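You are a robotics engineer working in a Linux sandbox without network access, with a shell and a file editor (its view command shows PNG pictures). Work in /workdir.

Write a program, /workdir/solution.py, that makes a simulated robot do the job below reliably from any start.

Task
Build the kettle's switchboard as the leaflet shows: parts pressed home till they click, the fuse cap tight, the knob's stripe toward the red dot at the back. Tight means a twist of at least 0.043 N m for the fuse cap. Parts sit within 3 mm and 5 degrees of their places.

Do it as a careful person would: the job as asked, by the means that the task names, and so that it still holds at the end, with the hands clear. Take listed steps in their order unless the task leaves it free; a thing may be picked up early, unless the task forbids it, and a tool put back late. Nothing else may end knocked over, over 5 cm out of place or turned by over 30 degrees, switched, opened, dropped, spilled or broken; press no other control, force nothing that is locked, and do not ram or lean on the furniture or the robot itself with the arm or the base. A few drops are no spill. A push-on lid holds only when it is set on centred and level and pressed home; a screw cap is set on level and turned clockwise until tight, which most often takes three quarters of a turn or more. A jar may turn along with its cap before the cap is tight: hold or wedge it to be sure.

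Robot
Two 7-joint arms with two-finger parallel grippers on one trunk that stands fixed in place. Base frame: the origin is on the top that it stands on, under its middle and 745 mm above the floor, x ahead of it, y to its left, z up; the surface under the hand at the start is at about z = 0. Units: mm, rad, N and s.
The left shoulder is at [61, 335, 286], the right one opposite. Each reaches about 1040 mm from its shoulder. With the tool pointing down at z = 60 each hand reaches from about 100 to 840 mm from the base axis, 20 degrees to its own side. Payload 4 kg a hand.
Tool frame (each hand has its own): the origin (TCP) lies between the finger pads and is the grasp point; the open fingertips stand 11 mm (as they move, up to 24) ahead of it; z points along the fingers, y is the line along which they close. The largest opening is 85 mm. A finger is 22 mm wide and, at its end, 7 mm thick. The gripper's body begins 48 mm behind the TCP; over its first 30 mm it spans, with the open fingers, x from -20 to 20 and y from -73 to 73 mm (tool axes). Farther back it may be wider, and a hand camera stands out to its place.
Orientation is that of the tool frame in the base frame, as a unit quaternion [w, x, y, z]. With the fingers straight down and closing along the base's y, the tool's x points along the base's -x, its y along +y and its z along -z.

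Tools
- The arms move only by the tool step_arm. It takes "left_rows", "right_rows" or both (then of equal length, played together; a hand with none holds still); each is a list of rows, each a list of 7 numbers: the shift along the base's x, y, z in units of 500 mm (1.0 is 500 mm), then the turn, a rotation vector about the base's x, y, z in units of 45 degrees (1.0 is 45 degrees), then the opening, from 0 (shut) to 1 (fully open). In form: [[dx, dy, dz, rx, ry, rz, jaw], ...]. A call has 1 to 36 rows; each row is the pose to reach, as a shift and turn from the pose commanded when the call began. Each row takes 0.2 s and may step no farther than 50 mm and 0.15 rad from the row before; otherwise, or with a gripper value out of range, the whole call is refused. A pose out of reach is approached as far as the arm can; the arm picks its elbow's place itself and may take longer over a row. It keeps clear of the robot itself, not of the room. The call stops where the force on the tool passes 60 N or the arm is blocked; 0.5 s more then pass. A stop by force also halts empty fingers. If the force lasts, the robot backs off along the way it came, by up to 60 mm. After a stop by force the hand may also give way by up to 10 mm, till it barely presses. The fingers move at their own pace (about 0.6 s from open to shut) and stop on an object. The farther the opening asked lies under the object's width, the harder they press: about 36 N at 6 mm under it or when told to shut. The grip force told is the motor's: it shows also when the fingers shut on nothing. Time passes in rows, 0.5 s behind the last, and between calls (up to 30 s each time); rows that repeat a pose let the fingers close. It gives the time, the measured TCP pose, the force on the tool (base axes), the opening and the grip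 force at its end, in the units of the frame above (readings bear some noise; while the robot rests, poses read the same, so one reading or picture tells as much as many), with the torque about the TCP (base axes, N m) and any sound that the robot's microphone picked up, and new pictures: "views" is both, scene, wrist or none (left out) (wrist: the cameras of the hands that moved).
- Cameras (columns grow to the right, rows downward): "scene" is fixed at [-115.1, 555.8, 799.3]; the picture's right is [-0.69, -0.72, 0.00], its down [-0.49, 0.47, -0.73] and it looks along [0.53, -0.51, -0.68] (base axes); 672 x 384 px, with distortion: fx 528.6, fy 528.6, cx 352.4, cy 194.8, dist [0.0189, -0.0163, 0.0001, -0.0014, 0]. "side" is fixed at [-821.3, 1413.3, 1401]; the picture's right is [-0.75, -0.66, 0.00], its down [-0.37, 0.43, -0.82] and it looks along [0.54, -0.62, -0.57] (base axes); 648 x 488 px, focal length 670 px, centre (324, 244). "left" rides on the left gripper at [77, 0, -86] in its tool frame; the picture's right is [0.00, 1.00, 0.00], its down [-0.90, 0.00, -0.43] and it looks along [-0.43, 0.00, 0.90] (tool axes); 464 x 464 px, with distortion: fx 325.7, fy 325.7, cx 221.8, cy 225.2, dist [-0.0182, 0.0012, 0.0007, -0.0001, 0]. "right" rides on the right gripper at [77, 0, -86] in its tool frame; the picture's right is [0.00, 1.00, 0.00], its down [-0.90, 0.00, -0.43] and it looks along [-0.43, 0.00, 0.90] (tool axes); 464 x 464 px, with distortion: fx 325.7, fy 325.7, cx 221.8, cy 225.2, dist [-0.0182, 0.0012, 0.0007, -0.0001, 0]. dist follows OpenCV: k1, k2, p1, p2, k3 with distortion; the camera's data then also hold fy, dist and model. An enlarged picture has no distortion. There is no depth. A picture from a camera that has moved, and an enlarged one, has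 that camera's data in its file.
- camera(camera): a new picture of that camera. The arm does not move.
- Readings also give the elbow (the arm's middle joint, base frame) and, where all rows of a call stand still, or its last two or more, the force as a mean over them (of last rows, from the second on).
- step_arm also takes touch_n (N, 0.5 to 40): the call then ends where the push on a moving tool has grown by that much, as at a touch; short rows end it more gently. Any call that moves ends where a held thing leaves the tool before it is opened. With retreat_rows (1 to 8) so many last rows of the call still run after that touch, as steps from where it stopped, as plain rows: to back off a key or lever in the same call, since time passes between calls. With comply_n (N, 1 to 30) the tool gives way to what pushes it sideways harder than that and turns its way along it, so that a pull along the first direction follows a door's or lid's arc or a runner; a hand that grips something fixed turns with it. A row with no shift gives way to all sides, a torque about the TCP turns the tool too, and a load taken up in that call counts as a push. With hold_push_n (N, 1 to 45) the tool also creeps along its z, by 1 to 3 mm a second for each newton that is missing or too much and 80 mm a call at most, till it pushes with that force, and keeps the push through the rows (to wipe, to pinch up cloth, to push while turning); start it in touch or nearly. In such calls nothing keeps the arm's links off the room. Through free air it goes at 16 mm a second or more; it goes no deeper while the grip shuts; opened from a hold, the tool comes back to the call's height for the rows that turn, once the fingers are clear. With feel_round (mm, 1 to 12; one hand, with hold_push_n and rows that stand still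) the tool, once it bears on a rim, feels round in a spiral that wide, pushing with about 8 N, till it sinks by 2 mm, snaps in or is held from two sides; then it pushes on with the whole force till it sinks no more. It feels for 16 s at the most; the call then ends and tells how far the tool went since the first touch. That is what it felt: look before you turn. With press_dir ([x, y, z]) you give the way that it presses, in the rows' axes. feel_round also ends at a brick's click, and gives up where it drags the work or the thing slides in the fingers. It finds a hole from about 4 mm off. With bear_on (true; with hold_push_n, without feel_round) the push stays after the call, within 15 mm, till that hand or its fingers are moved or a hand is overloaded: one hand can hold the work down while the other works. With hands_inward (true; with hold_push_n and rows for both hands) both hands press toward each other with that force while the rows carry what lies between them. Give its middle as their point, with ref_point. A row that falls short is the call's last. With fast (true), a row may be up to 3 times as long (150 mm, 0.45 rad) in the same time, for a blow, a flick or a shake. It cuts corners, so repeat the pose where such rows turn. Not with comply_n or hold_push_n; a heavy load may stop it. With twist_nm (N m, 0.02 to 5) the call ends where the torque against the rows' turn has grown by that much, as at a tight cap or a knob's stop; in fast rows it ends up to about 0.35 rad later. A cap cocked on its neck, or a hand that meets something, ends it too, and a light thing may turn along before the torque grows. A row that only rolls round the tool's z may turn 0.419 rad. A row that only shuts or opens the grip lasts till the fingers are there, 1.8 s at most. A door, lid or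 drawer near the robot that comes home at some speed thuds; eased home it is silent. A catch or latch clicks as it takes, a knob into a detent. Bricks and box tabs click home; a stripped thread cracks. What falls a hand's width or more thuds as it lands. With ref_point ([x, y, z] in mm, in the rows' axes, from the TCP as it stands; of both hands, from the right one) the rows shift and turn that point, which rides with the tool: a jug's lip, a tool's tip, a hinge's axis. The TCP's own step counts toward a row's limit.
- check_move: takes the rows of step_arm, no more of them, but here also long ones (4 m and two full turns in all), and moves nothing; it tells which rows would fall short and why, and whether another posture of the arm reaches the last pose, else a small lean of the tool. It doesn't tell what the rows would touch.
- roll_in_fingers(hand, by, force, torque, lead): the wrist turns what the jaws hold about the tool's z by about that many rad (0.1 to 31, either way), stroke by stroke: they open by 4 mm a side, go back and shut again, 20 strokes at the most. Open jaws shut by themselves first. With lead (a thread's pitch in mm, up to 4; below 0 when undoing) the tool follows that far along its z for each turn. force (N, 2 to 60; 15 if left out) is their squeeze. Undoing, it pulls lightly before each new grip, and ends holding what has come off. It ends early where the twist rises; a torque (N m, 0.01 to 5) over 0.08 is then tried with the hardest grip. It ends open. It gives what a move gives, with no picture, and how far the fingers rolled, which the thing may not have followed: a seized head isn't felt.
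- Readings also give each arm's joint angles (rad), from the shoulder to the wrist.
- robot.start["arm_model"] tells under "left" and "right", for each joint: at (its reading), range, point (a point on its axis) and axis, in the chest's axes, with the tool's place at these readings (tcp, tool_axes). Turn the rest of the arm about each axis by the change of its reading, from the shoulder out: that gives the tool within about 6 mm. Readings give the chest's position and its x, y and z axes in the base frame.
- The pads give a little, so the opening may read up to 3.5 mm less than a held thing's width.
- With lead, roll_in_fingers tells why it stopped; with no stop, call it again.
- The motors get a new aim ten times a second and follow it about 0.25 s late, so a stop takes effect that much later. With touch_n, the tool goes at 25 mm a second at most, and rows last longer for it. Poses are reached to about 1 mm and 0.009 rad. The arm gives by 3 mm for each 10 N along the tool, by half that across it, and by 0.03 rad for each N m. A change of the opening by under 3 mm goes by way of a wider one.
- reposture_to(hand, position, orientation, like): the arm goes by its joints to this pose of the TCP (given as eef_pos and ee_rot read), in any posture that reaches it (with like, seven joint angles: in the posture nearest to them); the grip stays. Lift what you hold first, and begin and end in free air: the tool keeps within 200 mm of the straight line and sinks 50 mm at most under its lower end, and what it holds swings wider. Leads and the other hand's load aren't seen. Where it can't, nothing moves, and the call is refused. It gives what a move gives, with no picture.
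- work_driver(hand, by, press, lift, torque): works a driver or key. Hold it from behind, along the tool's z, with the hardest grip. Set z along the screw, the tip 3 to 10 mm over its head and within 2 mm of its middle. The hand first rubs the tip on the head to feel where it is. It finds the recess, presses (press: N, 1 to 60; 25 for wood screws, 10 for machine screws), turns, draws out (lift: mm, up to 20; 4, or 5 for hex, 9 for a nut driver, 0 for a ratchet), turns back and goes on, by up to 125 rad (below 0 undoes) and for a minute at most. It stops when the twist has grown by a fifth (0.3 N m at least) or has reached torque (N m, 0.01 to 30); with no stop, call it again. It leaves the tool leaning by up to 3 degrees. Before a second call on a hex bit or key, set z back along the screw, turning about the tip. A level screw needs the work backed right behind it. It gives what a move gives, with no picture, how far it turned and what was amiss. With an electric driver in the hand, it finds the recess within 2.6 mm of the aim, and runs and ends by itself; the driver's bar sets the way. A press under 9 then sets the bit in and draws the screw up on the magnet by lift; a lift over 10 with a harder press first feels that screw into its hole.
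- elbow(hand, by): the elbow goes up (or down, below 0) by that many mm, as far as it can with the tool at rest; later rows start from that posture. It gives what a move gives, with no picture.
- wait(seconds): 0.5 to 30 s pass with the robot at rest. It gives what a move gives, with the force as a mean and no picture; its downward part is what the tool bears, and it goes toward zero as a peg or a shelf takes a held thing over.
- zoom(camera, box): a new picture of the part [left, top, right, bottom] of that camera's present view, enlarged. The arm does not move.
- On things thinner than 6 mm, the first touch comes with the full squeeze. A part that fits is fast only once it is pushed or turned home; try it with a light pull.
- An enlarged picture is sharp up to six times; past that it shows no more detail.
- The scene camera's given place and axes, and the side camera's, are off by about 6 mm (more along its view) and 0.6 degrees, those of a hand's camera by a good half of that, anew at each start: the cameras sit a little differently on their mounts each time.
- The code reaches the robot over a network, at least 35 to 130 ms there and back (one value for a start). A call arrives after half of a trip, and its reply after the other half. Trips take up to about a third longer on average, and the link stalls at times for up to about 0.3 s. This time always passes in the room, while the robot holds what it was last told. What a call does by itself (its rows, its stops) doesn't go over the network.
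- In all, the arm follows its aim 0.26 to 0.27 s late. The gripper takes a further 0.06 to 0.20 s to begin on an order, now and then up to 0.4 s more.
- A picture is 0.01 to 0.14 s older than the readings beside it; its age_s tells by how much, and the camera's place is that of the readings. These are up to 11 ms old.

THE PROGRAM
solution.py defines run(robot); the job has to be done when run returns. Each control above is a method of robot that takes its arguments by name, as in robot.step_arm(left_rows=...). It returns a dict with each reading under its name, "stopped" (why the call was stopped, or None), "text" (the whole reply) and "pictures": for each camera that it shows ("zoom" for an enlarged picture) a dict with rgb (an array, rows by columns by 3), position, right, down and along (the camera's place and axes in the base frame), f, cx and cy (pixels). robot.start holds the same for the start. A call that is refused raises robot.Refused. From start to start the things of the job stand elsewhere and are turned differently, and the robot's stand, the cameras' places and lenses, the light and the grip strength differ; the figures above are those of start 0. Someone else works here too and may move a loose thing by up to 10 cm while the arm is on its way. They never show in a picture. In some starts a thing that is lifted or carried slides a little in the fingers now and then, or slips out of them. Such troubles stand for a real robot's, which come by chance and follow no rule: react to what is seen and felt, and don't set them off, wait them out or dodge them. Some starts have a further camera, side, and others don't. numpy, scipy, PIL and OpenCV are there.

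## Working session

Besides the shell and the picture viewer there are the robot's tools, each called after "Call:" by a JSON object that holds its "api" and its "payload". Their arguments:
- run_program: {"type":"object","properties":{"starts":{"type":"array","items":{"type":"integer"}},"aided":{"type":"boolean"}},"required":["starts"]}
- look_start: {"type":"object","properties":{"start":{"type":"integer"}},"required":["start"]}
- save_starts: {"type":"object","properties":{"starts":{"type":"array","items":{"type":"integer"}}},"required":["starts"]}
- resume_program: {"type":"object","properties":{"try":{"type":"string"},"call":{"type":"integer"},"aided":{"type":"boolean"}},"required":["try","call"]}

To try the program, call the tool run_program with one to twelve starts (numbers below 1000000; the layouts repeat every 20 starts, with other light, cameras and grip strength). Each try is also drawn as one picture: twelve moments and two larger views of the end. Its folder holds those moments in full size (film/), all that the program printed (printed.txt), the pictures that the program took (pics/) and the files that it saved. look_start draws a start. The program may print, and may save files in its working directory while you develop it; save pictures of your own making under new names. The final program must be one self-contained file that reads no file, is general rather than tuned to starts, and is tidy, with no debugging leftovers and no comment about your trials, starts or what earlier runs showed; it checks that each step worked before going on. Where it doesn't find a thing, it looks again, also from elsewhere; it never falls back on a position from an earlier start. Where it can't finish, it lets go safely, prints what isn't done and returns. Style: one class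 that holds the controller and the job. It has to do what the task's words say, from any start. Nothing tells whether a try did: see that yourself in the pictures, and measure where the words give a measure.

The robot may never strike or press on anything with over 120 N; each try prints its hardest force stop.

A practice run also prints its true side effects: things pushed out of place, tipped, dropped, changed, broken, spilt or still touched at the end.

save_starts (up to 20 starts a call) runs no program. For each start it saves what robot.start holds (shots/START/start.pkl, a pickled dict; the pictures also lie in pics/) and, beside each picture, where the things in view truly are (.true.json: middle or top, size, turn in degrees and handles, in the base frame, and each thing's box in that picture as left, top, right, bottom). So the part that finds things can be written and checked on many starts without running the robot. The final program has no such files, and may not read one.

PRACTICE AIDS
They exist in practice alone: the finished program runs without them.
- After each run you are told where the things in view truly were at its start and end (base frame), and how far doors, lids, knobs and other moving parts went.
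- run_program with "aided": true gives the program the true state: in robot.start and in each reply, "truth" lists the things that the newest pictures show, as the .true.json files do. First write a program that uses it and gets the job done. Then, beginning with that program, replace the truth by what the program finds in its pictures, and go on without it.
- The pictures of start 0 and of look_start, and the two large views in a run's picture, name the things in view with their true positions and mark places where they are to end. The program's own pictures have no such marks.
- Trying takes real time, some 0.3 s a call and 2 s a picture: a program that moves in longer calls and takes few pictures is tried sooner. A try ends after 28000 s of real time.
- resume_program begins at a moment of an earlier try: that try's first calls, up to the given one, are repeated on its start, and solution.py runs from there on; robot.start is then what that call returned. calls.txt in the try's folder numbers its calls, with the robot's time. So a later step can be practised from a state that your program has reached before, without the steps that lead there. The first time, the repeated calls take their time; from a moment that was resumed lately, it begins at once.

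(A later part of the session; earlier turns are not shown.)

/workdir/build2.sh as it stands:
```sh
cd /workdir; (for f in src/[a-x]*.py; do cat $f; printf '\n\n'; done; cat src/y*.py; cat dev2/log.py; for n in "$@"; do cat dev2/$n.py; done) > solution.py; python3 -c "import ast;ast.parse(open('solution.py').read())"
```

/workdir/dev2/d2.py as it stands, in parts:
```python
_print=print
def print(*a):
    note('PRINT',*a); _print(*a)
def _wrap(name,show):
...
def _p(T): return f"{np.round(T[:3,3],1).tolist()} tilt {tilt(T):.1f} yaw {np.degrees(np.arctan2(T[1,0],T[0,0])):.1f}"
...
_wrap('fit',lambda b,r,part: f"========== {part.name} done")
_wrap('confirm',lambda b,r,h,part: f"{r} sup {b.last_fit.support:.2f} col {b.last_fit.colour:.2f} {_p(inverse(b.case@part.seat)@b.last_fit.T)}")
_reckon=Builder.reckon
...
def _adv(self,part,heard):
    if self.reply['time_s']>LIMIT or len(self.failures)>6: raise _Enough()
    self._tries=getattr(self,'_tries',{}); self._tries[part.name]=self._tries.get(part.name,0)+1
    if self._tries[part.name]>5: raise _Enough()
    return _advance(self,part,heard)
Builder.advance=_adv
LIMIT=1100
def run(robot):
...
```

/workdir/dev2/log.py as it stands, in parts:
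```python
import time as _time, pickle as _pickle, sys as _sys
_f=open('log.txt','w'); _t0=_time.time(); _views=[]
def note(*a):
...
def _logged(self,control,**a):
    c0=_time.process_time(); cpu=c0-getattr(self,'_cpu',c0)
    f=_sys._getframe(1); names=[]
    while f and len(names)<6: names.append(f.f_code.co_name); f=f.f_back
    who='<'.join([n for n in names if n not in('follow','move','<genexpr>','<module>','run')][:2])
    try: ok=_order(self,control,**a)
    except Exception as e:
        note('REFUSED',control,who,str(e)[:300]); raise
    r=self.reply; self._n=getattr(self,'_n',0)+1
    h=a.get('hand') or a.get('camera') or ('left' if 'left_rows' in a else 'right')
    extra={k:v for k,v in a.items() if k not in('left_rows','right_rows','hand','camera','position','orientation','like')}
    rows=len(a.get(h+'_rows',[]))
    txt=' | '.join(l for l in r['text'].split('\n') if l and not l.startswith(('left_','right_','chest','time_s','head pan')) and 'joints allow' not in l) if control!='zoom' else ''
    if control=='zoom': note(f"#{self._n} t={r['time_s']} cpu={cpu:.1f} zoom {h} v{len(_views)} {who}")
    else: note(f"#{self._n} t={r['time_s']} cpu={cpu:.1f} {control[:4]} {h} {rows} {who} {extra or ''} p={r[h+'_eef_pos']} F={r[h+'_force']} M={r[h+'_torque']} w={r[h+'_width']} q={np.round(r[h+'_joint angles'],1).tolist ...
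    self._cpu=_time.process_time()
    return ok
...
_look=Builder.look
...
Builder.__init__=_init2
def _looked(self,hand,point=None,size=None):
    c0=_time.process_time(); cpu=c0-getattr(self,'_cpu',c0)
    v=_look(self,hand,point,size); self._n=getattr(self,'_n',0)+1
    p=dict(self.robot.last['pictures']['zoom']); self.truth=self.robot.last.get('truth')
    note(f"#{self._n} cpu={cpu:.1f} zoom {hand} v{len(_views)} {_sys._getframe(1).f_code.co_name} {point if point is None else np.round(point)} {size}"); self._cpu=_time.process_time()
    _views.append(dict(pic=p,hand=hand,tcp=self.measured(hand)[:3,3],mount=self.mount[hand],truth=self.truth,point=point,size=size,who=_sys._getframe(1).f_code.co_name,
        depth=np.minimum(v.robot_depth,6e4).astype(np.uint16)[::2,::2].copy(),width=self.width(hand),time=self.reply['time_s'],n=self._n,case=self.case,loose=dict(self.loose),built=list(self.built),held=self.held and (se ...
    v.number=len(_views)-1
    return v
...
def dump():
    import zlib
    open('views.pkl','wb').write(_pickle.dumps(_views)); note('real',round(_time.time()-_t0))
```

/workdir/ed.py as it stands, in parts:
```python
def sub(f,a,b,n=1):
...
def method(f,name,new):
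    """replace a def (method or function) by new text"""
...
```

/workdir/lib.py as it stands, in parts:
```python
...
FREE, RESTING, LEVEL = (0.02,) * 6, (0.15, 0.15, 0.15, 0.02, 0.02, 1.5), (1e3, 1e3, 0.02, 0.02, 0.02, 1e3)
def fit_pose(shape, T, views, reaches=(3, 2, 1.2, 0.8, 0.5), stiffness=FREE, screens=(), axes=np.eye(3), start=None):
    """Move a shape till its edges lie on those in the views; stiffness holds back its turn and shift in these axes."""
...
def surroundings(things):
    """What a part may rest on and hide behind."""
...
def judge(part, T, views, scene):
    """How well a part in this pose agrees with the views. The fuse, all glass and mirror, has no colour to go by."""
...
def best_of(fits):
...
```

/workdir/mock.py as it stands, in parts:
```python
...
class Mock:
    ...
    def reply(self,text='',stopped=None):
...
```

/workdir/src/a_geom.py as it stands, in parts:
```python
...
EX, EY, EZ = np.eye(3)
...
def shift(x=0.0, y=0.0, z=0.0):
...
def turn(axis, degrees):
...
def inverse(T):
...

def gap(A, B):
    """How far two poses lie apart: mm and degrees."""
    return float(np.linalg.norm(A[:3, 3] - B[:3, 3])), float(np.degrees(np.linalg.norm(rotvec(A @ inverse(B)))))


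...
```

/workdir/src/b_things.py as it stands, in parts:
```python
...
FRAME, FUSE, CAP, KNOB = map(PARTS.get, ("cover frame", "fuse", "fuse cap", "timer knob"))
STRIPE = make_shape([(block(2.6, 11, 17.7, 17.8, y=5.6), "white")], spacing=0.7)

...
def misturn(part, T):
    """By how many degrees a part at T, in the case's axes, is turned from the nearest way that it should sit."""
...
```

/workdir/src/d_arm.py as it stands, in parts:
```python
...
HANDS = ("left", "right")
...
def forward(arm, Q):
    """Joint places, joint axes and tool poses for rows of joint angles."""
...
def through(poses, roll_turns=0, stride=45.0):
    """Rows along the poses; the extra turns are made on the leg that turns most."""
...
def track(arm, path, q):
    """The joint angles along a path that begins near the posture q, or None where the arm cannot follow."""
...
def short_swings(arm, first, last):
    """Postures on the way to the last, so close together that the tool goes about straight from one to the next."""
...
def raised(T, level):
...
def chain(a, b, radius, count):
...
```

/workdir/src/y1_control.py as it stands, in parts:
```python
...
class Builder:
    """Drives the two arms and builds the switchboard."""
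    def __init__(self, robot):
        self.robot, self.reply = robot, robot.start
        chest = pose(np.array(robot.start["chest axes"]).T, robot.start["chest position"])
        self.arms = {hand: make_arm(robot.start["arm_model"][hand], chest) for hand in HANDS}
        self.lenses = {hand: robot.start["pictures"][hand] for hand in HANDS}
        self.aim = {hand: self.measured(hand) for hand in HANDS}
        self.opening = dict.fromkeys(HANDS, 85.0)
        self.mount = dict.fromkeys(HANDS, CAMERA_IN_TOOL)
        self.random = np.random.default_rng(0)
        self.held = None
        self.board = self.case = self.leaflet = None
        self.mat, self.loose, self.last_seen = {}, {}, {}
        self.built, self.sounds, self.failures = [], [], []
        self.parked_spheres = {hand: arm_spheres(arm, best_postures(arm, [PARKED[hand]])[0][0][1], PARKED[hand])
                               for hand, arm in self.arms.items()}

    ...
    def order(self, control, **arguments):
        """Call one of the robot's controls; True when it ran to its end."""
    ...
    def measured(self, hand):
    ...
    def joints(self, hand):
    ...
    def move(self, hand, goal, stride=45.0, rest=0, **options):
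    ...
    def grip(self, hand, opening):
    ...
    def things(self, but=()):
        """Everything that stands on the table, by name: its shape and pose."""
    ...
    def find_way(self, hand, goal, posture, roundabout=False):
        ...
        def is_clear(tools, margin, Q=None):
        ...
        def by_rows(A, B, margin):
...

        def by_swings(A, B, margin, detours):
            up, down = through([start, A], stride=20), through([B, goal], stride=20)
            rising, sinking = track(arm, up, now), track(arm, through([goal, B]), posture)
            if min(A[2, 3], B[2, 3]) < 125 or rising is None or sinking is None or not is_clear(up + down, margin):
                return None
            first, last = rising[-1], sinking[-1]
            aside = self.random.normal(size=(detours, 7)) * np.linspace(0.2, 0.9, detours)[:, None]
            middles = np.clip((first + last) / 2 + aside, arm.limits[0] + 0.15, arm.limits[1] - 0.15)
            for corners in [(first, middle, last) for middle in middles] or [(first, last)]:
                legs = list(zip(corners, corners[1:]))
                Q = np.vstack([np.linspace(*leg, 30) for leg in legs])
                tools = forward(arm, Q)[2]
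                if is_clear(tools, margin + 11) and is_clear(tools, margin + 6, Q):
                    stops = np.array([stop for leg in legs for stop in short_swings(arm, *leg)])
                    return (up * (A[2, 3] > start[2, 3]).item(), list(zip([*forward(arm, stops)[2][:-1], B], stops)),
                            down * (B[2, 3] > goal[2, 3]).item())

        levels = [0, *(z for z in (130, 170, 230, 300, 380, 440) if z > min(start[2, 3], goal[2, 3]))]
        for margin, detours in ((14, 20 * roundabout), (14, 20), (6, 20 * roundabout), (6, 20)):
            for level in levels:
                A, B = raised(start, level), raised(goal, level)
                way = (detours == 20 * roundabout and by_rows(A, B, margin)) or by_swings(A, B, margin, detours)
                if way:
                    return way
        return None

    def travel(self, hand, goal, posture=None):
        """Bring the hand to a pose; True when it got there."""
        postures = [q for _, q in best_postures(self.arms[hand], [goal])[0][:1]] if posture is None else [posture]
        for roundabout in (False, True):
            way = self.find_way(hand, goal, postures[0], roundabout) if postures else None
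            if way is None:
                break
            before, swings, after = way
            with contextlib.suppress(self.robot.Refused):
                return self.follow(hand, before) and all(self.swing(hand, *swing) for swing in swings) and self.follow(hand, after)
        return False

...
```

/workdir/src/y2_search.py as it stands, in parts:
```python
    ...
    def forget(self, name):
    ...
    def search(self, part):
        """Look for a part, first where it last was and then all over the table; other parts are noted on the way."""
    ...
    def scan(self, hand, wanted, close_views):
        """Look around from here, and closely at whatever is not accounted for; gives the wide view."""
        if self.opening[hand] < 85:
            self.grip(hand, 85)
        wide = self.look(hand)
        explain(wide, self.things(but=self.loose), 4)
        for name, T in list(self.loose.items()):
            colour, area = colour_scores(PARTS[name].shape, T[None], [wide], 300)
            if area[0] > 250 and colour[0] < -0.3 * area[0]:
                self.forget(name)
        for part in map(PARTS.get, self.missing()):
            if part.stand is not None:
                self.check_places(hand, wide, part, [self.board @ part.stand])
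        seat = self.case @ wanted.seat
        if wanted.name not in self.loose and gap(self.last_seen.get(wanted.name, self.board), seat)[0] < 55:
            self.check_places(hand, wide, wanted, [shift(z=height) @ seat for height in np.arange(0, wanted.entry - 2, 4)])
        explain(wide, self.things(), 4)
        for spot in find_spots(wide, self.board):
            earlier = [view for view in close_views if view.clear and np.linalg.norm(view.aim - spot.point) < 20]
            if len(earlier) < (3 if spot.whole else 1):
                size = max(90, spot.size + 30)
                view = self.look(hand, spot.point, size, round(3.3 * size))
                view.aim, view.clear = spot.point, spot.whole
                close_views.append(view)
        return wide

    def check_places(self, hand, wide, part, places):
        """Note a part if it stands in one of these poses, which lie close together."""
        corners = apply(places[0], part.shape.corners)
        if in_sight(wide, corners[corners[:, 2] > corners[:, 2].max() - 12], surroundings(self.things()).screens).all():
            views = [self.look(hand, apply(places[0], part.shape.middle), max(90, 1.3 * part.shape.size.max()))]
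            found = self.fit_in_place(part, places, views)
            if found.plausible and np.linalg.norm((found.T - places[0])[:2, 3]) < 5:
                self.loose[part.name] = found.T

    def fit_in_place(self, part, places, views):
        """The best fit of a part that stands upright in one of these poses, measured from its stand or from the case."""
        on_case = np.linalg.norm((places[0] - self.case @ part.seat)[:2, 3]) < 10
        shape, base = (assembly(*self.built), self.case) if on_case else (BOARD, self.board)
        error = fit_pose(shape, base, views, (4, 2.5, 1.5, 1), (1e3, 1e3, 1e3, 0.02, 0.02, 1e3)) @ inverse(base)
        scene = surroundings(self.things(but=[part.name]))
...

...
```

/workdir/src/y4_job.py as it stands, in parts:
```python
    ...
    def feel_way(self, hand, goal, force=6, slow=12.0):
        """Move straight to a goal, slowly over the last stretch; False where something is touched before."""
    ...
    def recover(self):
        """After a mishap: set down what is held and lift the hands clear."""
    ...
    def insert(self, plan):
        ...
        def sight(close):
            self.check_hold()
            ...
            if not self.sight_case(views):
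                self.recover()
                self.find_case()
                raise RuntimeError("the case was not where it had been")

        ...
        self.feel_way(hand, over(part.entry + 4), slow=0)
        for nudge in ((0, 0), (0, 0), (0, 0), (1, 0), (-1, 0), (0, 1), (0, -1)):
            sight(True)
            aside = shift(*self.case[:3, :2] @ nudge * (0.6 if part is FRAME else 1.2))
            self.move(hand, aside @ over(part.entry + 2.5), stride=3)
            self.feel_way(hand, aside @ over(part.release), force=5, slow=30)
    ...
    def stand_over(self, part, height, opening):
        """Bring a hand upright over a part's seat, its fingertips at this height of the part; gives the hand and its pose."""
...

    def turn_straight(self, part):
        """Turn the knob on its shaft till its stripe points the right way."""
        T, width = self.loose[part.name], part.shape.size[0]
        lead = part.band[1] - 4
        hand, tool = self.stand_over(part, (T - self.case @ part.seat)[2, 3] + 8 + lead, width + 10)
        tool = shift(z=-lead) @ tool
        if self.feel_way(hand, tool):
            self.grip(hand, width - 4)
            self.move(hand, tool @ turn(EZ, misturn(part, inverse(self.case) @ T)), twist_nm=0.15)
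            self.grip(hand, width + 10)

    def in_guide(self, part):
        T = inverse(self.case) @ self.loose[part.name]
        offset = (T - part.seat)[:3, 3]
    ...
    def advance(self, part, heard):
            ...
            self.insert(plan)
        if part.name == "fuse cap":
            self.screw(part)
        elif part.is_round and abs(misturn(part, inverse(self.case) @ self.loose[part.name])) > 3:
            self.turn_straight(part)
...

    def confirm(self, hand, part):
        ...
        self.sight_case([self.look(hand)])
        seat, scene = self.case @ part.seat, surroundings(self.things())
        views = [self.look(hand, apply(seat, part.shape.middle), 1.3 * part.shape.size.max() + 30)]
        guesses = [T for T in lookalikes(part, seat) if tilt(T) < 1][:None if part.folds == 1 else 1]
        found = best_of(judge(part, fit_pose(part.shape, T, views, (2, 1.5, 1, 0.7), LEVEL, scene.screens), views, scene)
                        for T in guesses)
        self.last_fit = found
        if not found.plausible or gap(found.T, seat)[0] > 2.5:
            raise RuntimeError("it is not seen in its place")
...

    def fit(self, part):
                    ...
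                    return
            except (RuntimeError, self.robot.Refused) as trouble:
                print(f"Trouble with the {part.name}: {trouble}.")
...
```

```bash
cd /workdir && cat > /tmp/e6.py <<'EOF'
from ed import *
sub('y2_search.py','''        if wanted.name not in self.loose and gap(self.last_seen.get(wanted.name, self.board), seat)[0] < 55:
''','''        if wanted.name in self.last_seen.keys() - self.loose and beside(self.last_seen[wanted.name], seat) < 40:
''')
sub('a_geom.py','def gap(A, B):','''def beside(A, B):
    """How far two poses lie apart, seen from above."""
    return float(np.linalg.norm((A - B)[:2, 3]))


def gap(A, B):''')
sub('y2_search.py','np.linalg.norm((found.T - places[0])[:2, 3]) < 5','beside(found.T, places[0]) < 5')
sub('y2_search.py','np.linalg.norm((places[0] - self.case @ part.seat)[:2, 3]) < 10','beside(places[0], self.case @ part.seat) < 10')
s=open('/workdir/src/y1_control.py').read()
a=s.index("        def by_swings"); b=s.index("    def travel")
s=s[:a]+'''        def by_swings(A, B, margin, detours):
            up, down = through([start, A]), through([B, goal])
            rising, sinking = track(arm, up, now), track(arm, through([goal, B]), posture)
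            if min(A[2, 3], B[2, 3]) < 125 or rising is None or sinking is None or not is_clear(up + down, margin):
                return None
            first, last = rising[-1], sinking[-1]
            aside = self.random.normal(size=(detours, 7)) * np.linspace(0.2, 0.9, detours)[:, None]
            middles = np.clip((first + last) / 2 + aside, arm.limits[0] + 0.15, arm.limits[1] - 0.15)
            for corners in [(first, middle, last) for middle in middles] or [(first, last)]:
                legs = list(zip(corners, corners[1:]))
                Q = np.vstack([np.linspace(*leg, 30) for leg in legs])
                tools = forward(arm, Q)[2]
                if is_clear(tools, margin + 11) and is_clear(tools, margin + 6, Q):
                    stops = np.array([stop for leg in legs for stop in short_swings(arm, *leg)])
                    swings = list(zip([*forward(arm, stops)[2][:-1], B], stops))
                    return up if A[2, 3] > start[2, 3] else [], swings, down if B[2, 3] > goal[2, 3] else []

        def ways(margin):
            levels = [0, *(z for z in (130, 170, 230, 300, 380, 440) if z > min(start[2, 3], goal[2, 3]))]
            ends = [(raised(start, level), raised(goal, level)) for level in levels]
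            for A, B in ends:
                yield by_rows(A, B, margin)
                if not roundabout:
                    yield by_swings(A, B, margin, 0)
            for A, B in ends:
                yield by_swings(A, B, margin, 20)

        return next(filter(None, itertools.chain(ways(14), ways(6))), None)

'''+s[b:]
open('/workdir/src/y1_control.py','w').write(s)
sub('y4_job.py','''        for nudge in ((0, 0), (0, 0), (0, 0), (1, 0), (-1, 0), (0, 1), (0, -1)):
            sight(True)
            aside = shift(*self.case[:3, :2] @ nudge * (0.6 if part is FRAME else 1.2))
''','''        nudges = [(0, 0), (0, 0), (1, 0), (-1, 0), (0, 1), (0, -1), *((step, 0) for step in (2, -2, 3, -3) if part is FUSE)]
        for along, across in np.array(nudges) * (0.6 if part is FRAME else 1.2):
            sight(True)
            closing = self.aim[hand][:3, 1]
            aside = shift(*along * np.cross(closing, EZ) + across * closing)
''')
method('y4_job.py','screw','''
    def roll(self, hand, by):
        """Turn the cap in the fingers along its thread: by how much they rolled, and whether its twist stopped them."""
        self.order("roll_in_fingers", hand=hand, by=by, force=15, torque=CAP_TORQUE, lead=float(np.copysign(CAP_PITCH, by)))
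        self.aim[hand], self.opening[hand] = self.measured(hand), self.width(hand)
        rolled = re.search(r"fingers rolled: -?([\\d.]+)", self.reply["text"])
        return float(rolled[1]) if rolled else 0.0, "twist" in (self.reply["stopped"] or "")

    def screw(self, part):
        """Turn the cap that sits on its neck till it is tight; one that jams early is undone and started again."""
        thread = (self.loose[part.name] - self.case @ part.seat)[2, 3] / CAP_PITCH * 2 * np.pi
        lead, opening, turned = part.band[1] + part.entry - 8, part.shape.size[0] + 12, 0.0
        hand, tool = self.stand_over(part, 11 + lead, opening)
        if not self.feel_way(hand, shift(z=-lead) @ tool):
            self.forget(part.name)
            raise RuntimeError("the fingers met something")
        for _ in range(4):
            rolled, stiff = self.roll(hand, 16)
            turned += rolled
            if stiff and (turned > 5 or thread < 7):
                return
            if stiff:
                self.roll(hand, -turned - 3)
                self.grip(hand, opening)
                turned = 0.0
        self.forget(part.name)
        raise RuntimeError("it does not get tight")
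''')
sub('b_things.py','STRIPE = make','CAP_PITCH, CAP_TORQUE = 1.5, 0.12\nSTRIPE = make')
method('y4_job.py','turn_straight','''
    def turn_straight(self, part):
        """Turn the knob on its shaft till its stripe points the right way, and lift it so that its catch can take again."""
        T, width = self.loose[part.name], part.shape.size[0]
        lead = part.band[1] - 4
        hand, tool = self.stand_over(part, (T - self.case @ part.seat)[2, 3] + 8 + lead, width + 10)
        tool = shift(z=-lead) @ tool
        if self.feel_way(hand, tool):
            self.grip(hand, width - 4)
            self.move(hand, tool @ turn(EZ, misturn(part, inverse(self.case) @ T)), twist_nm=0.15)
            self.move(hand, shift(z=4) @ self.aim[hand], stride=2)
            self.grip(hand, width + 10)
''')
sub('y4_job.py','''        if part.name == "fuse cap":
            self.screw(part)
        elif part.is_round and abs(''','''        if part is CAP:
            self.screw(part)
        elif part is KNOB and abs(''')
sub('y4_job.py','''        seat, scene = self.case @ part.seat, surroundings(self.things())
''','''        seat = self.case @ part.seat
''')
sub('y4_job.py','''        found = best_of(judge(part, fit_pose(part.shape, T, views, (2, 1.5, 1, 0.7), LEVEL, scene.screens), views, scene)
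                        for T in guesses)
        self.last_fit = found
''','''        found = self.fit_in_place(part, guesses, views)
''')
sub('y4_job.py','except (RuntimeError, self.robot.Refused) as trouble','except self.troubles as trouble',2)
sub('y4_job.py','''        self.recover()
        for hand in HANDS * 2:''','''        with contextlib.suppress(*self.troubles):
            self.recover()
        for hand in HANDS * 2:''')
sub('y1_control.py','        self.random = np','        self.troubles = (RuntimeError, ValueError, cv2.error, robot.Refused)\n        self.random = np')
# logger
L='dev2/log.py'
sub(L,"_views=[]","_nv=[0]; _vf=open('views.pkl','wb')")
sub(L,"{len(_views)}","{_nv[0]}",0)
sub(L,"def _looked(self,hand,point=None,size=None):","def _looked(self,hand,point=None,size=None,pixels=None):")
sub(L,"v=_look(self,hand,point,size);","v=_look(self,hand,point,size,pixels);")
sub(L,"_views.append(dict(pic=p,","_nv[0]+=1; _pickle.dump(dict(pic=p,pixels=pixels,board=self.board,leaflet=self.leaflet,joints=self.joints(hand),sure=self.held and self.held.sure,")
sub(L,"self.held.T)))\n    v.number=len(_views)-1","self.held.T)),_vf); _vf.flush()")
sub(L,"    import zlib\n    open('views.pkl','wb').write(_pickle.dumps(_views)); note('real',round(_time.time()-_t0))","    import resource\n    note('real',round(_time.time()-_t0),'rss',resource.getrusage(0).ru_maxrss//1024)")
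sub(L,"    note('PRINT',*a); _print(*a)","""    note('PRINT',*a); _print(*a); e=_sys.exc_info()[1]
    if e is not None and type(e) is not RuntimeError and a[0]!='dev limit':
        import traceback; note(traceback.format_exc())""")
D='dev2/d2.py'
sub(D,"""_wrap('confirm',lambda b,r,h,part: f"{r} sup {b.last_fit.support:.2f} col {b.last_fit.colour:.2f} {_p(inverse(b.case@part.seat)@b.last_fit.T)}")""",
"""_wrap('fit_in_place',lambda b,r,part,places,v: f"{part.name} sup {r.support:.2f} col {r.colour:.2f} {_p(inverse(places[0])@r.T)}")
_wrap('confirm',lambda b,r,h,part: r)
_fw=Builder.find_way
def _fw2(self,hand,goal,posture,roundabout=False):
    r=_fw(self,hand,goal,posture,roundabout)
    if r is None or r[1]: note('>> find_way',hand,'NONE' if r is None else f"swings {len(r[1])}",_p(self.aim[hand]),'->',_p(goal))
    if r is None:
        d={k:v for k,v in self.__dict__.items() if k not in('robot','troubles','lenses','reply','held')}; d['reply']={k:v for k,v in self.reply.items() if k!='pictures'}
        _pickle.dump((d,self.held and (self.held.part.name,self.held.T,self.held.hand),hand,goal,posture),open(f'way{self._n}.pkl','wb'))
    return r
Builder.find_way=_fw2""")
sub(D,"self._tries[part.name]>5","self._tries[part.name]>8"); sub(D,"LIMIT=1100","LIMIT=1500")
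EOF
sh py.sh /tmp/e6.py; cat /tmp/rec.py; cat dev2/d1.py | head -30
```

```text
import sys; sys.path.insert(0,'/workdir')
from dbg import *
cal=pickle.load(open('/tmp/cal.pkl','rb')); big=pickle.load(open('/tmp/big.pkl','rb')); ims=[]
starts=[int(a) for a in sys.argv[1:]] or DATA
for s in starts:
    R=records(f'018_start{s}'); t=truths(R); V=[view_of(e,cal[s][0]) for e in R if e['size']==90]
    mat,B,C,L,F=big[s]; C=cal[s][1]
    things={'board':(BOARD,B),'case':(CASE,C),'leaflet':(LEAFLET,L),'cover frame':(PARTS["cover frame"].shape,F)}
    heights=height_map(things); screens=[p for n,(sh,T) in things.items() if n!='board' for p in moved_planes(T,sh.planes)]
    t00=time.time()
    f=hand_spheres(85)
    for v in V: mask_robot(v,carried(v.tool,f[f[:,2]>-95]),2.5); read_shades(v,mat[v.hand]); explain(v,things)
    for n,tr in t.items():
        if n not in PARTS or n in('cover frame','fuse'): continue
        P=np.array(tr['centre'],float); own=[v for v in V if np.linalg.norm(v.e['point']-P)<14]
        spots=[]
        for v in own:
            sp=[x for x in find_spots(v,B) if np.linalg.norm((x.point-P)[:2])<30]
            if sp: spots.append(max(sp,key=lambda x:x.area))
        spots=clearest(spots)
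        if not spots: print(s,n,'NO SPOTS',len(own)); continue
        views=[x.view for x in spots]; t0=time.time()
        fits=recognise([m for m in PARTS if m not in('cover frame','fuse')],spots,heights,screens)
        order=sorted(fits,key=lambda m:-fits[m].score)
        if n not in fits: print(s,n,'NOT CANDIDATE'); continue
        f=fits[n]; d=apply(f.T,PARTS[n].shape.middle)-P
        yaw=(np.degrees(np.arctan2(f.T[1,0],f.T[0,0]))-tr['yaw']+180)%360-180
        bad=order[0]!=n or np.abs(d).max()>2.5 or abs(tilt(f.T)-tr['tilt'])>5 or f.support<.5 or f.colour<.55 or (len(order)>1 and fits[order[1]].score>.88*f.score) or (tr['tilt']<40 and PARTS[n].folds and abs((yaw+180/PARTS[n].folds)%(360/PARTS[n].folds)-180/PARTS[n].folds)>4)
        if not bad: continue
        print(s,f'{n:17s}',len(views),'OK ' if order[0]==n else 'BAD',f'{time.time()-t0:.1f}s d={d.round(1)} tilt {tilt(f.T):.0f}/{tr["tilt"]} dyaw {yaw:.0f} sup {f.support:.2f} col {f.colour:.2f}',' '.join(f'{m[:7]}:{fits[m].score:.0f}' for m in order[:3]),flush=True)
        ims.append(overlay(views[0],[(PARTS[n].shape,f.T)],1,1.3,f'{s} {n}'))
    print(s,'time',round(time.time()-t00))
mont('/tmp/m%d.png'%starts[0],ims,5,330)
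def run(robot):
    try: job(robot)
    finally: dump()
def job(robot):
    b=Builder(robot); truth={}
    def learn():
        for t in getattr(b,'truth',None) or b.reply.get('truth') or []: truth.setdefault(t['name'],t)
    learn(); rng=np.random.default_rng(0)
    def visit(h,T,zooms=True):
        ok=b.travel(h,T)
        if not ok: note('NO WAY',h,T[:3,3])
        v=b.look(h); learn()
        if not zooms: return
        for n,t in truth.items():
            if n in('leaflet','green work board'): continue
            P=np.array(t['centre'],float); big=n in('switchboard case','cover frame')
            if in_sight(v,P[None])[0] and in_picture(v,project(v,P)[0],15): b.look(h,P+rng.normal(0,3,3),320 if big else 90)
    for h in HANDS: b.move(h,raised(b.aim[h],330))
    sides=(('left',1),('right',-1)) if b.aim['left'][1,3]<-b.aim['right'][1,3] else (('right',-1),('left',1))
    for h,s in sides: visit(h,camera_over(430,s*400-20,430,lean=25))
    for h,s in sides: visit(h,camera_over(430,s*140-20,430,lean=25))
    c=truth['switchboard case']['centre']; b.case=shift(c[0],c[1],59)@turn(EZ,-90); b.board=shift(c[0]-40,c[1],9)@turn(EZ,-90)
    l=truth['leaflet']; b.leaflet=shift(*l['centre'][:2],0)@turn(EZ,l['yaw'])@shift(0,-97)
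    for h,s in sides: visit(h,camera_over(300,s*140-20,430))
    for h,s in sides: visit(h,camera_over(300,s*400-20,430))
    for h,s in sides:
        visit(h,camera_over(c[0]+60,c[1],290),False)
        visit(h,camera_over(c[0],c[1]-s*80,270,yaw=90*s),False)
        if not b.travel(h,upright_tool(330,s*450,300)): note('NO WAY park')Traceback (most recent call last):
  File "<string>", line 1, in <module>
    import sys; sys.argv=sys.argv[1:]; sys.path.insert(0,'/workdir'); exec(compile(open(sys.argv[0]).read(),sys.argv[0],'exec'))
                                                                      ~~~~^^^^^^^^^^^^^^^^^^^^^^^^^^^^^^^^^^^^^^^^^^^^^^^^^^^^^^
  File "/tmp/e6.py", line 125, in <module>
    sub(L,"    note('PRINT',*a); _print(*a)","""    note('PRINT',*a); _print(*a); e=_sys.exc_info()[1]
    ~~~^^^^^^^^^^^^^^^^^^^^^^^^^^^^^^^^^^^^^^^^^^^^^^^^^^^^^^^^^^^^^^^^^^^^^^^^^^^^^^^^^^^^^^^^^^^^^^^
        if e is not None and type(e) is not RuntimeError and a[0]!='dev limit':
        ^^^^^^^^^^^^^^^^^^^^^^^^^^^^^^^^^^^^^^^^^^^^^^^^^^^^^^^^^^^^^^^^^^^^^^^
            import traceback; note(traceback.format_exc())""")
            ^^^^^^^^^^^^^^^^^^^^^^^^^^^^^^^^^^^^^^^^^^^^^^^^^^
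  File "/workdir/ed.py", line 3, in sub
    s=open(f).read(); assert s.count(a)>=1,(f,a); assert n==0 or s.count(a)==n,(f,a,s.count(a)); open(f,'w').write(s.replace(a,b))
                             ^^^^^^^^^^^^^
AssertionError: ('dev2/log.py', "    note('PRINT',*a); _print(*a)")
```

```bash
cd /workdir; cat /tmp/e6.py | tail -80; echo ------; cat dev2/d2.py; echo ------; cat dev2/log.py; cat build2.sh; wc -l src/*
```

```text
    def screw(self, part):
        """Turn the cap that sits on its neck till it is tight; one that jams early is undone and started again."""
        thread = (self.loose[part.name] - self.case @ part.seat)[2, 3] / CAP_PITCH * 2 * np.pi
        lead, opening, turned = part.band[1] + part.entry - 8, part.shape.size[0] + 12, 0.0
        hand, tool = self.stand_over(part, 11 + lead, opening)
        if not self.feel_way(hand, shift(z=-lead) @ tool):
            self.forget(part.name)
            raise RuntimeError("the fingers met something")
        for _ in range(4):
            rolled, stiff = self.roll(hand, 16)
            turned += rolled
            if stiff and (turned > 5 or thread < 7):
                return
            if stiff:
                self.roll(hand, -turned - 3)
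                self.grip(hand, opening)
                turned = 0.0
        self.forget(part.name)
        raise RuntimeError("it does not get tight")
''')
sub('b_things.py','STRIPE = make','CAP_PITCH, CAP_TORQUE = 1.5, 0.12\nSTRIPE = make')
method('y4_job.py','turn_straight','''
    def turn_straight(self, part):
        """Turn the knob on its shaft till its stripe points the right way, and lift it so that its catch can take again."""
        T, width = self.loose[part.name], part.shape.size[0]
        lead = part.band[1] - 4
        hand, tool = self.stand_over(part, (T - self.case @ part.seat)[2, 3] + 8 + lead, width + 10)
        tool = shift(z=-lead) @ tool
        if self.feel_way(hand, tool):
            self.grip(hand, width - 4)
            self.move(hand, tool @ turn(EZ, misturn(part, inverse(self.case) @ T)), twist_nm=0.15)
            self.move(hand, shift(z=4) @ self.aim[hand], stride=2)
            self.grip(hand, width + 10)
''')
sub('y4_job.py','''        if part.name == "fuse cap":
            self.screw(part)
        elif part.is_round and abs(''','''        if part is CAP:
            self.screw(part)
        elif part is KNOB and abs(''')
sub('y4_job.py','''        seat, scene = self.case @ part.seat, surroundings(self.things())
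''','''        seat = self.case @ part.seat
''')
sub('y4_job.py','''        found = best_of(judge(part, fit_pose(part.shape, T, views, (2, 1.5, 1, 0.7), LEVEL, scene.screens), views, scene)
                        for T in guesses)
        self.last_fit = found
''','''        found = self.fit_in_place(part, guesses, views)
''')
sub('y4_job.py','except (RuntimeError, self.robot.Refused) as trouble','except self.troubles as trouble',2)
sub('y4_job.py','''        self.recover()
        for hand in HANDS * 2:''','''        with contextlib.suppress(*self.troubles):
            self.recover()
        for hand in HANDS * 2:''')
sub('y1_control.py','        self.random = np','        self.troubles = (RuntimeError, ValueError, cv2.error, robot.Refused)\n        self.random = np')
# logger
L='dev2/log.py'
sub(L,"_views=[]","_nv=[0]; _vf=open('views.pkl','wb')")
sub(L,"{len(_views)}","{_nv[0]}",0)
sub(L,"def _looked(self,hand,point=None,size=None):","def _looked(self,hand,point=None,size=None,pixels=None):")
sub(L,"v=_look(self,hand,point,size);","v=_look(self,hand,point,size,pixels);")
sub(L,"_views.append(dict(pic=p,","_nv[0]+=1; _pickle.dump(dict(pic=p,pixels=pixels,board=self.board,leaflet=self.leaflet,joints=self.joints(hand),sure=self.held and self.held.sure,")
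sub(L,"self.held.T)))\n    v.number=len(_views)-1","self.held.T)),_vf); _vf.flush()")
sub(L,"    import zlib\n    open('views.pkl','wb').write(_pickle.dumps(_views)); note('real',round(_time.time()-_t0))","    import resource\n    note('real',round(_time.time()-_t0),'rss',resource.getrusage(0).ru_maxrss//1024)")
sub(L,"    note('PRINT',*a); _print(*a)","""    note('PRINT',*a); _print(*a); e=_sys.exc_info()[1]
    if e is not None and type(e) is not RuntimeError and a[0]!='dev limit':
        import traceback; note(traceback.format_exc())""")
D='dev2/d2.py'
sub(D,"""_wrap('confirm',lambda b,r,h,part: f"{r} sup {b.last_fit.support:.2f} col {b.last_fit.colour:.2f} {_p(inverse(b.case@part.seat)@b.last_fit.T)}")""",
"""_wrap('fit_in_place',lambda b,r,part,places,v: f"{part.name} sup {r.support:.2f} col {r.colour:.2f} {_p(inverse(places[0])@r.T)}")
_wrap('confirm',lambda b,r,h,part: r)
_fw=Builder.find_way
def _fw2(self,hand,goal,posture,roundabout=False):
    r=_fw(self,hand,goal,posture,roundabout)
    if r is None or r[1]: note('>> find_way',hand,'NONE' if r is None else f"swings {len(r[1])}",_p(self.aim[hand]),'->',_p(goal))
    if r is None:
        d={k:v for k,v in self.__dict__.items() if k not in('robot','troubles','lenses','reply','held')}; d['reply']={k:v for k,v in self.reply.items() if k!='pictures'}
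        _pickle.dump((d,self.held and (self.held.part.name,self.held.T,self.held.hand),hand,goal,posture),open(f'way{self._n}.pkl','wb'))
    return r
Builder.find_way=_fw2""")
sub(D,"self._tries[part.name]>5","self._tries[part.name]>8"); sub(D,"LIMIT=1100","LIMIT=1500")
------
_print=print
def print(*a):
    note('PRINT',*a); _print(*a)
def _wrap(name,show):
    f=getattr(Builder,name)
    def g(self,*a,**k):
        r=f(self,*a,**k)
        try: note('>>',name,show(self,r,*a,**k))
        except Exception as e: note('>>',name,'?',repr(e))
        return r
    setattr(Builder,name,g)
def _p(T): return f"{np.round(T[:3,3],1).tolist()} tilt {tilt(T):.1f} yaw {np.degrees(np.arctan2(T[1,0],T[0,0])):.1f}"
def _t(T): return f"{np.round(T[:3,3],2).tolist()} r{np.round(np.degrees(rotvec(T)),1).tolist()}"
_wrap('survey',lambda b,r: f"board {_p(b.board)} case {_p(b.case)} leaflet {_p(b.leaflet)}")
_wrap('search',lambda b,r,part: part.name+' '+'; '.join(f"{n} {_p(T)}" for n,T in b.loose.items()))
_wrap('plan',lambda b,r,part: f"{part.name} {r.hand} cost {r.cost:.2f} w {r.width:.0f} spare {r.spare} grasp {_t(r.grasp@DOWN)} slant {slant(b.loose[part.name]@r.grasp):.0f} {'seat' if r.goal.seat is not None else 'rest'} {_p(r.goal.T)}")
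_wrap('look_at_part',lambda b,r,h,part,T: f"{part.name} sup {r.support:.2f} col {r.colour:.2f} {_p(r.T)} moved {np.round(gap(r.T,T),1)}")
_wrap('sight_held',lambda b,r,v: f"{_t(DOWN@b.held.T)} sure {b.held.sure} at {_p(b.measured(b.held.hand)@b.held.T)}")
_wrap('sight_case',lambda b,r,v: f"{r} {np.round(b.case[:3,3],2)} {np.degrees(np.arctan2(b.case[1,0],b.case[0,0])):.2f}")
_wrap('fit',lambda b,r,part: f"========== {part.name} done")
_wrap('confirm',lambda b,r,h,part: f"{r} sup {b.last_fit.support:.2f} col {b.last_fit.colour:.2f} {_p(inverse(b.case@part.seat)@b.last_fit.T)}")
_reckon=Builder.reckon
def _reck(self,hand,path,arrived):
    r=_reckon(self,hand,path,arrived); M=self.measured(hand); A=path[-1] if arrived else r
    _f.seek(_f.tell()-1); note(f" e={np.round(M[:3,3]-A[:3,3],1).tolist()}"); return r
Builder.reckon=_reck
class _Enough(Exception): pass
_advance=Builder.advance
def _adv(self,part,heard):
    if self.reply['time_s']>LIMIT or len(self.failures)>6: raise _Enough()
    self._tries=getattr(self,'_tries',{}); self._tries[part.name]=self._tries.get(part.name,0)+1
    if self._tries[part.name]>5: raise _Enough()
    return _advance(self,part,heard)
Builder.advance=_adv
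LIMIT=1100
def run(robot):
    try: Builder(robot).build()
    except _Enough: print('dev limit')
    except BaseException:
        import traceback; note(traceback.format_exc()); raise
    finally: dump()
------

import time as _time, pickle as _pickle, sys as _sys
_f=open('log.txt','w'); _t0=_time.time(); _nv=[0]; _vf=open('views.pkl','wb')
def note(*a):
    _f.write(' '.join(map(str,a))+'\n'); _f.flush()
np.set_printoptions(precision=2,suppress=True,linewidth=200)
_order=Builder.order
def _logged(self,control,**a):
    c0=_time.process_time(); cpu=c0-getattr(self,'_cpu',c0)
    f=_sys._getframe(1); names=[]
    while f and len(names)<6: names.append(f.f_code.co_name); f=f.f_back
    who='<'.join([n for n in names if n not in('follow','move','<genexpr>','<module>','run')][:2])
    try: ok=_order(self,control,**a)
    except Exception as e:
        note('REFUSED',control,who,str(e)[:300]); raise
    r=self.reply; self._n=getattr(self,'_n',0)+1
    h=a.get('hand') or a.get('camera') or ('left' if 'left_rows' in a else 'right')
    extra={k:v for k,v in a.items() if k not in('left_rows','right_rows','hand','camera','position','orientation','like')}
    rows=len(a.get(h+'_rows',[]))
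    txt=' | '.join(l for l in r['text'].split('\n') if l and not l.startswith(('left_','right_','chest','time_s','head pan')) and 'joints allow' not in l) if control!='zoom' else ''
    if control=='zoom': note(f"#{self._n} t={r['time_s']} cpu={cpu:.1f} zoom {h} v{_nv[0]} {who}")
    else: note(f"#{self._n} t={r['time_s']} cpu={cpu:.1f} {control[:4]} {h} {rows} {who} {extra or ''} p={r[h+'_eef_pos']} F={r[h+'_force']} M={r[h+'_torque']} w={r[h+'_width']} q={np.round(r[h+'_joint angles'],1).tolist()} {txt[:260]}")
    self._cpu=_time.process_time()
    return ok
def _depth():
    n=0; f=_sys._getframe()
    while f: n+=1; f=f.f_back
    return n-1
Builder.order=_logged
_look=Builder.look
class _Tap:
    def __init__(self,robot): self._r=robot; self.last=None
    def __getattr__(self,n): return getattr(self._r,n)
    def zoom(self,**a):
        self.last=self._r.zoom(**a); return self.last
_init=Builder.__init__
def _init2(self,robot): _init(self,_Tap(robot))
Builder.__init__=_init2
def _looked(self,hand,point=None,size=None,pixels=None):
    c0=_time.process_time(); cpu=c0-getattr(self,'_cpu',c0)
    v=_look(self,hand,point,size,pixels); self._n=getattr(self,'_n',0)+1
    p=dict(self.robot.last['pictures']['zoom']); self.truth=self.robot.last.get('truth')
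    note(f"#{self._n} cpu={cpu:.1f} zoom {hand} v{_nv[0]} {_sys._getframe(1).f_code.co_name} {point if point is None else np.round(point)} {size}"); self._cpu=_time.process_time()
    _nv[0]+=1; _pickle.dump(dict(pic=p,pixels=pixels,board=self.board,leaflet=self.leaflet,joints=self.joints(hand),sure=self.held and self.held.sure,hand=hand,tcp=self.measured(hand)[:3,3],mount=self.mount[hand],truth=self.truth,point=point,size=size,who=_sys._getframe(1).f_code.co_name,
        depth=np.minimum(v.robot_depth,6e4).astype(np.uint16)[::2,::2].copy(),width=self.width(hand),time=self.reply['time_s'],n=self._n,case=self.case,loose=dict(self.loose),built=list(self.built),held=self.held and (self.held.part.name,self.held.T)),_vf); _vf.flush()
    return v
Builder.look=_looked
def dump():
    import resource
    note('real',round(_time.time()-_t0),'rss',resource.getrusage(0).ru_maxrss//1024)
cd /workdir; (for f in src/[a-x]*.py; do cat $f; printf '\n\n'; done; cat src/y*.py; cat dev2/log.py; for n in "$@"; do cat dev2/$n.py; done) > solution.py; python3 -c "import ast;ast.parse(open('solution.py').read())"
   190 src/a_geom.py
   113 src/b_things.py
   189 src/c1_pictures.py
   381 src/c2_find.py
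   227 src/d_arm.py
    76 src/e_grasps.py
   214 src/y1_control.py
   180 src/y2_search.py
    85 src/y3_plan.py
   320 src/y4_job.py
  1975 total
```

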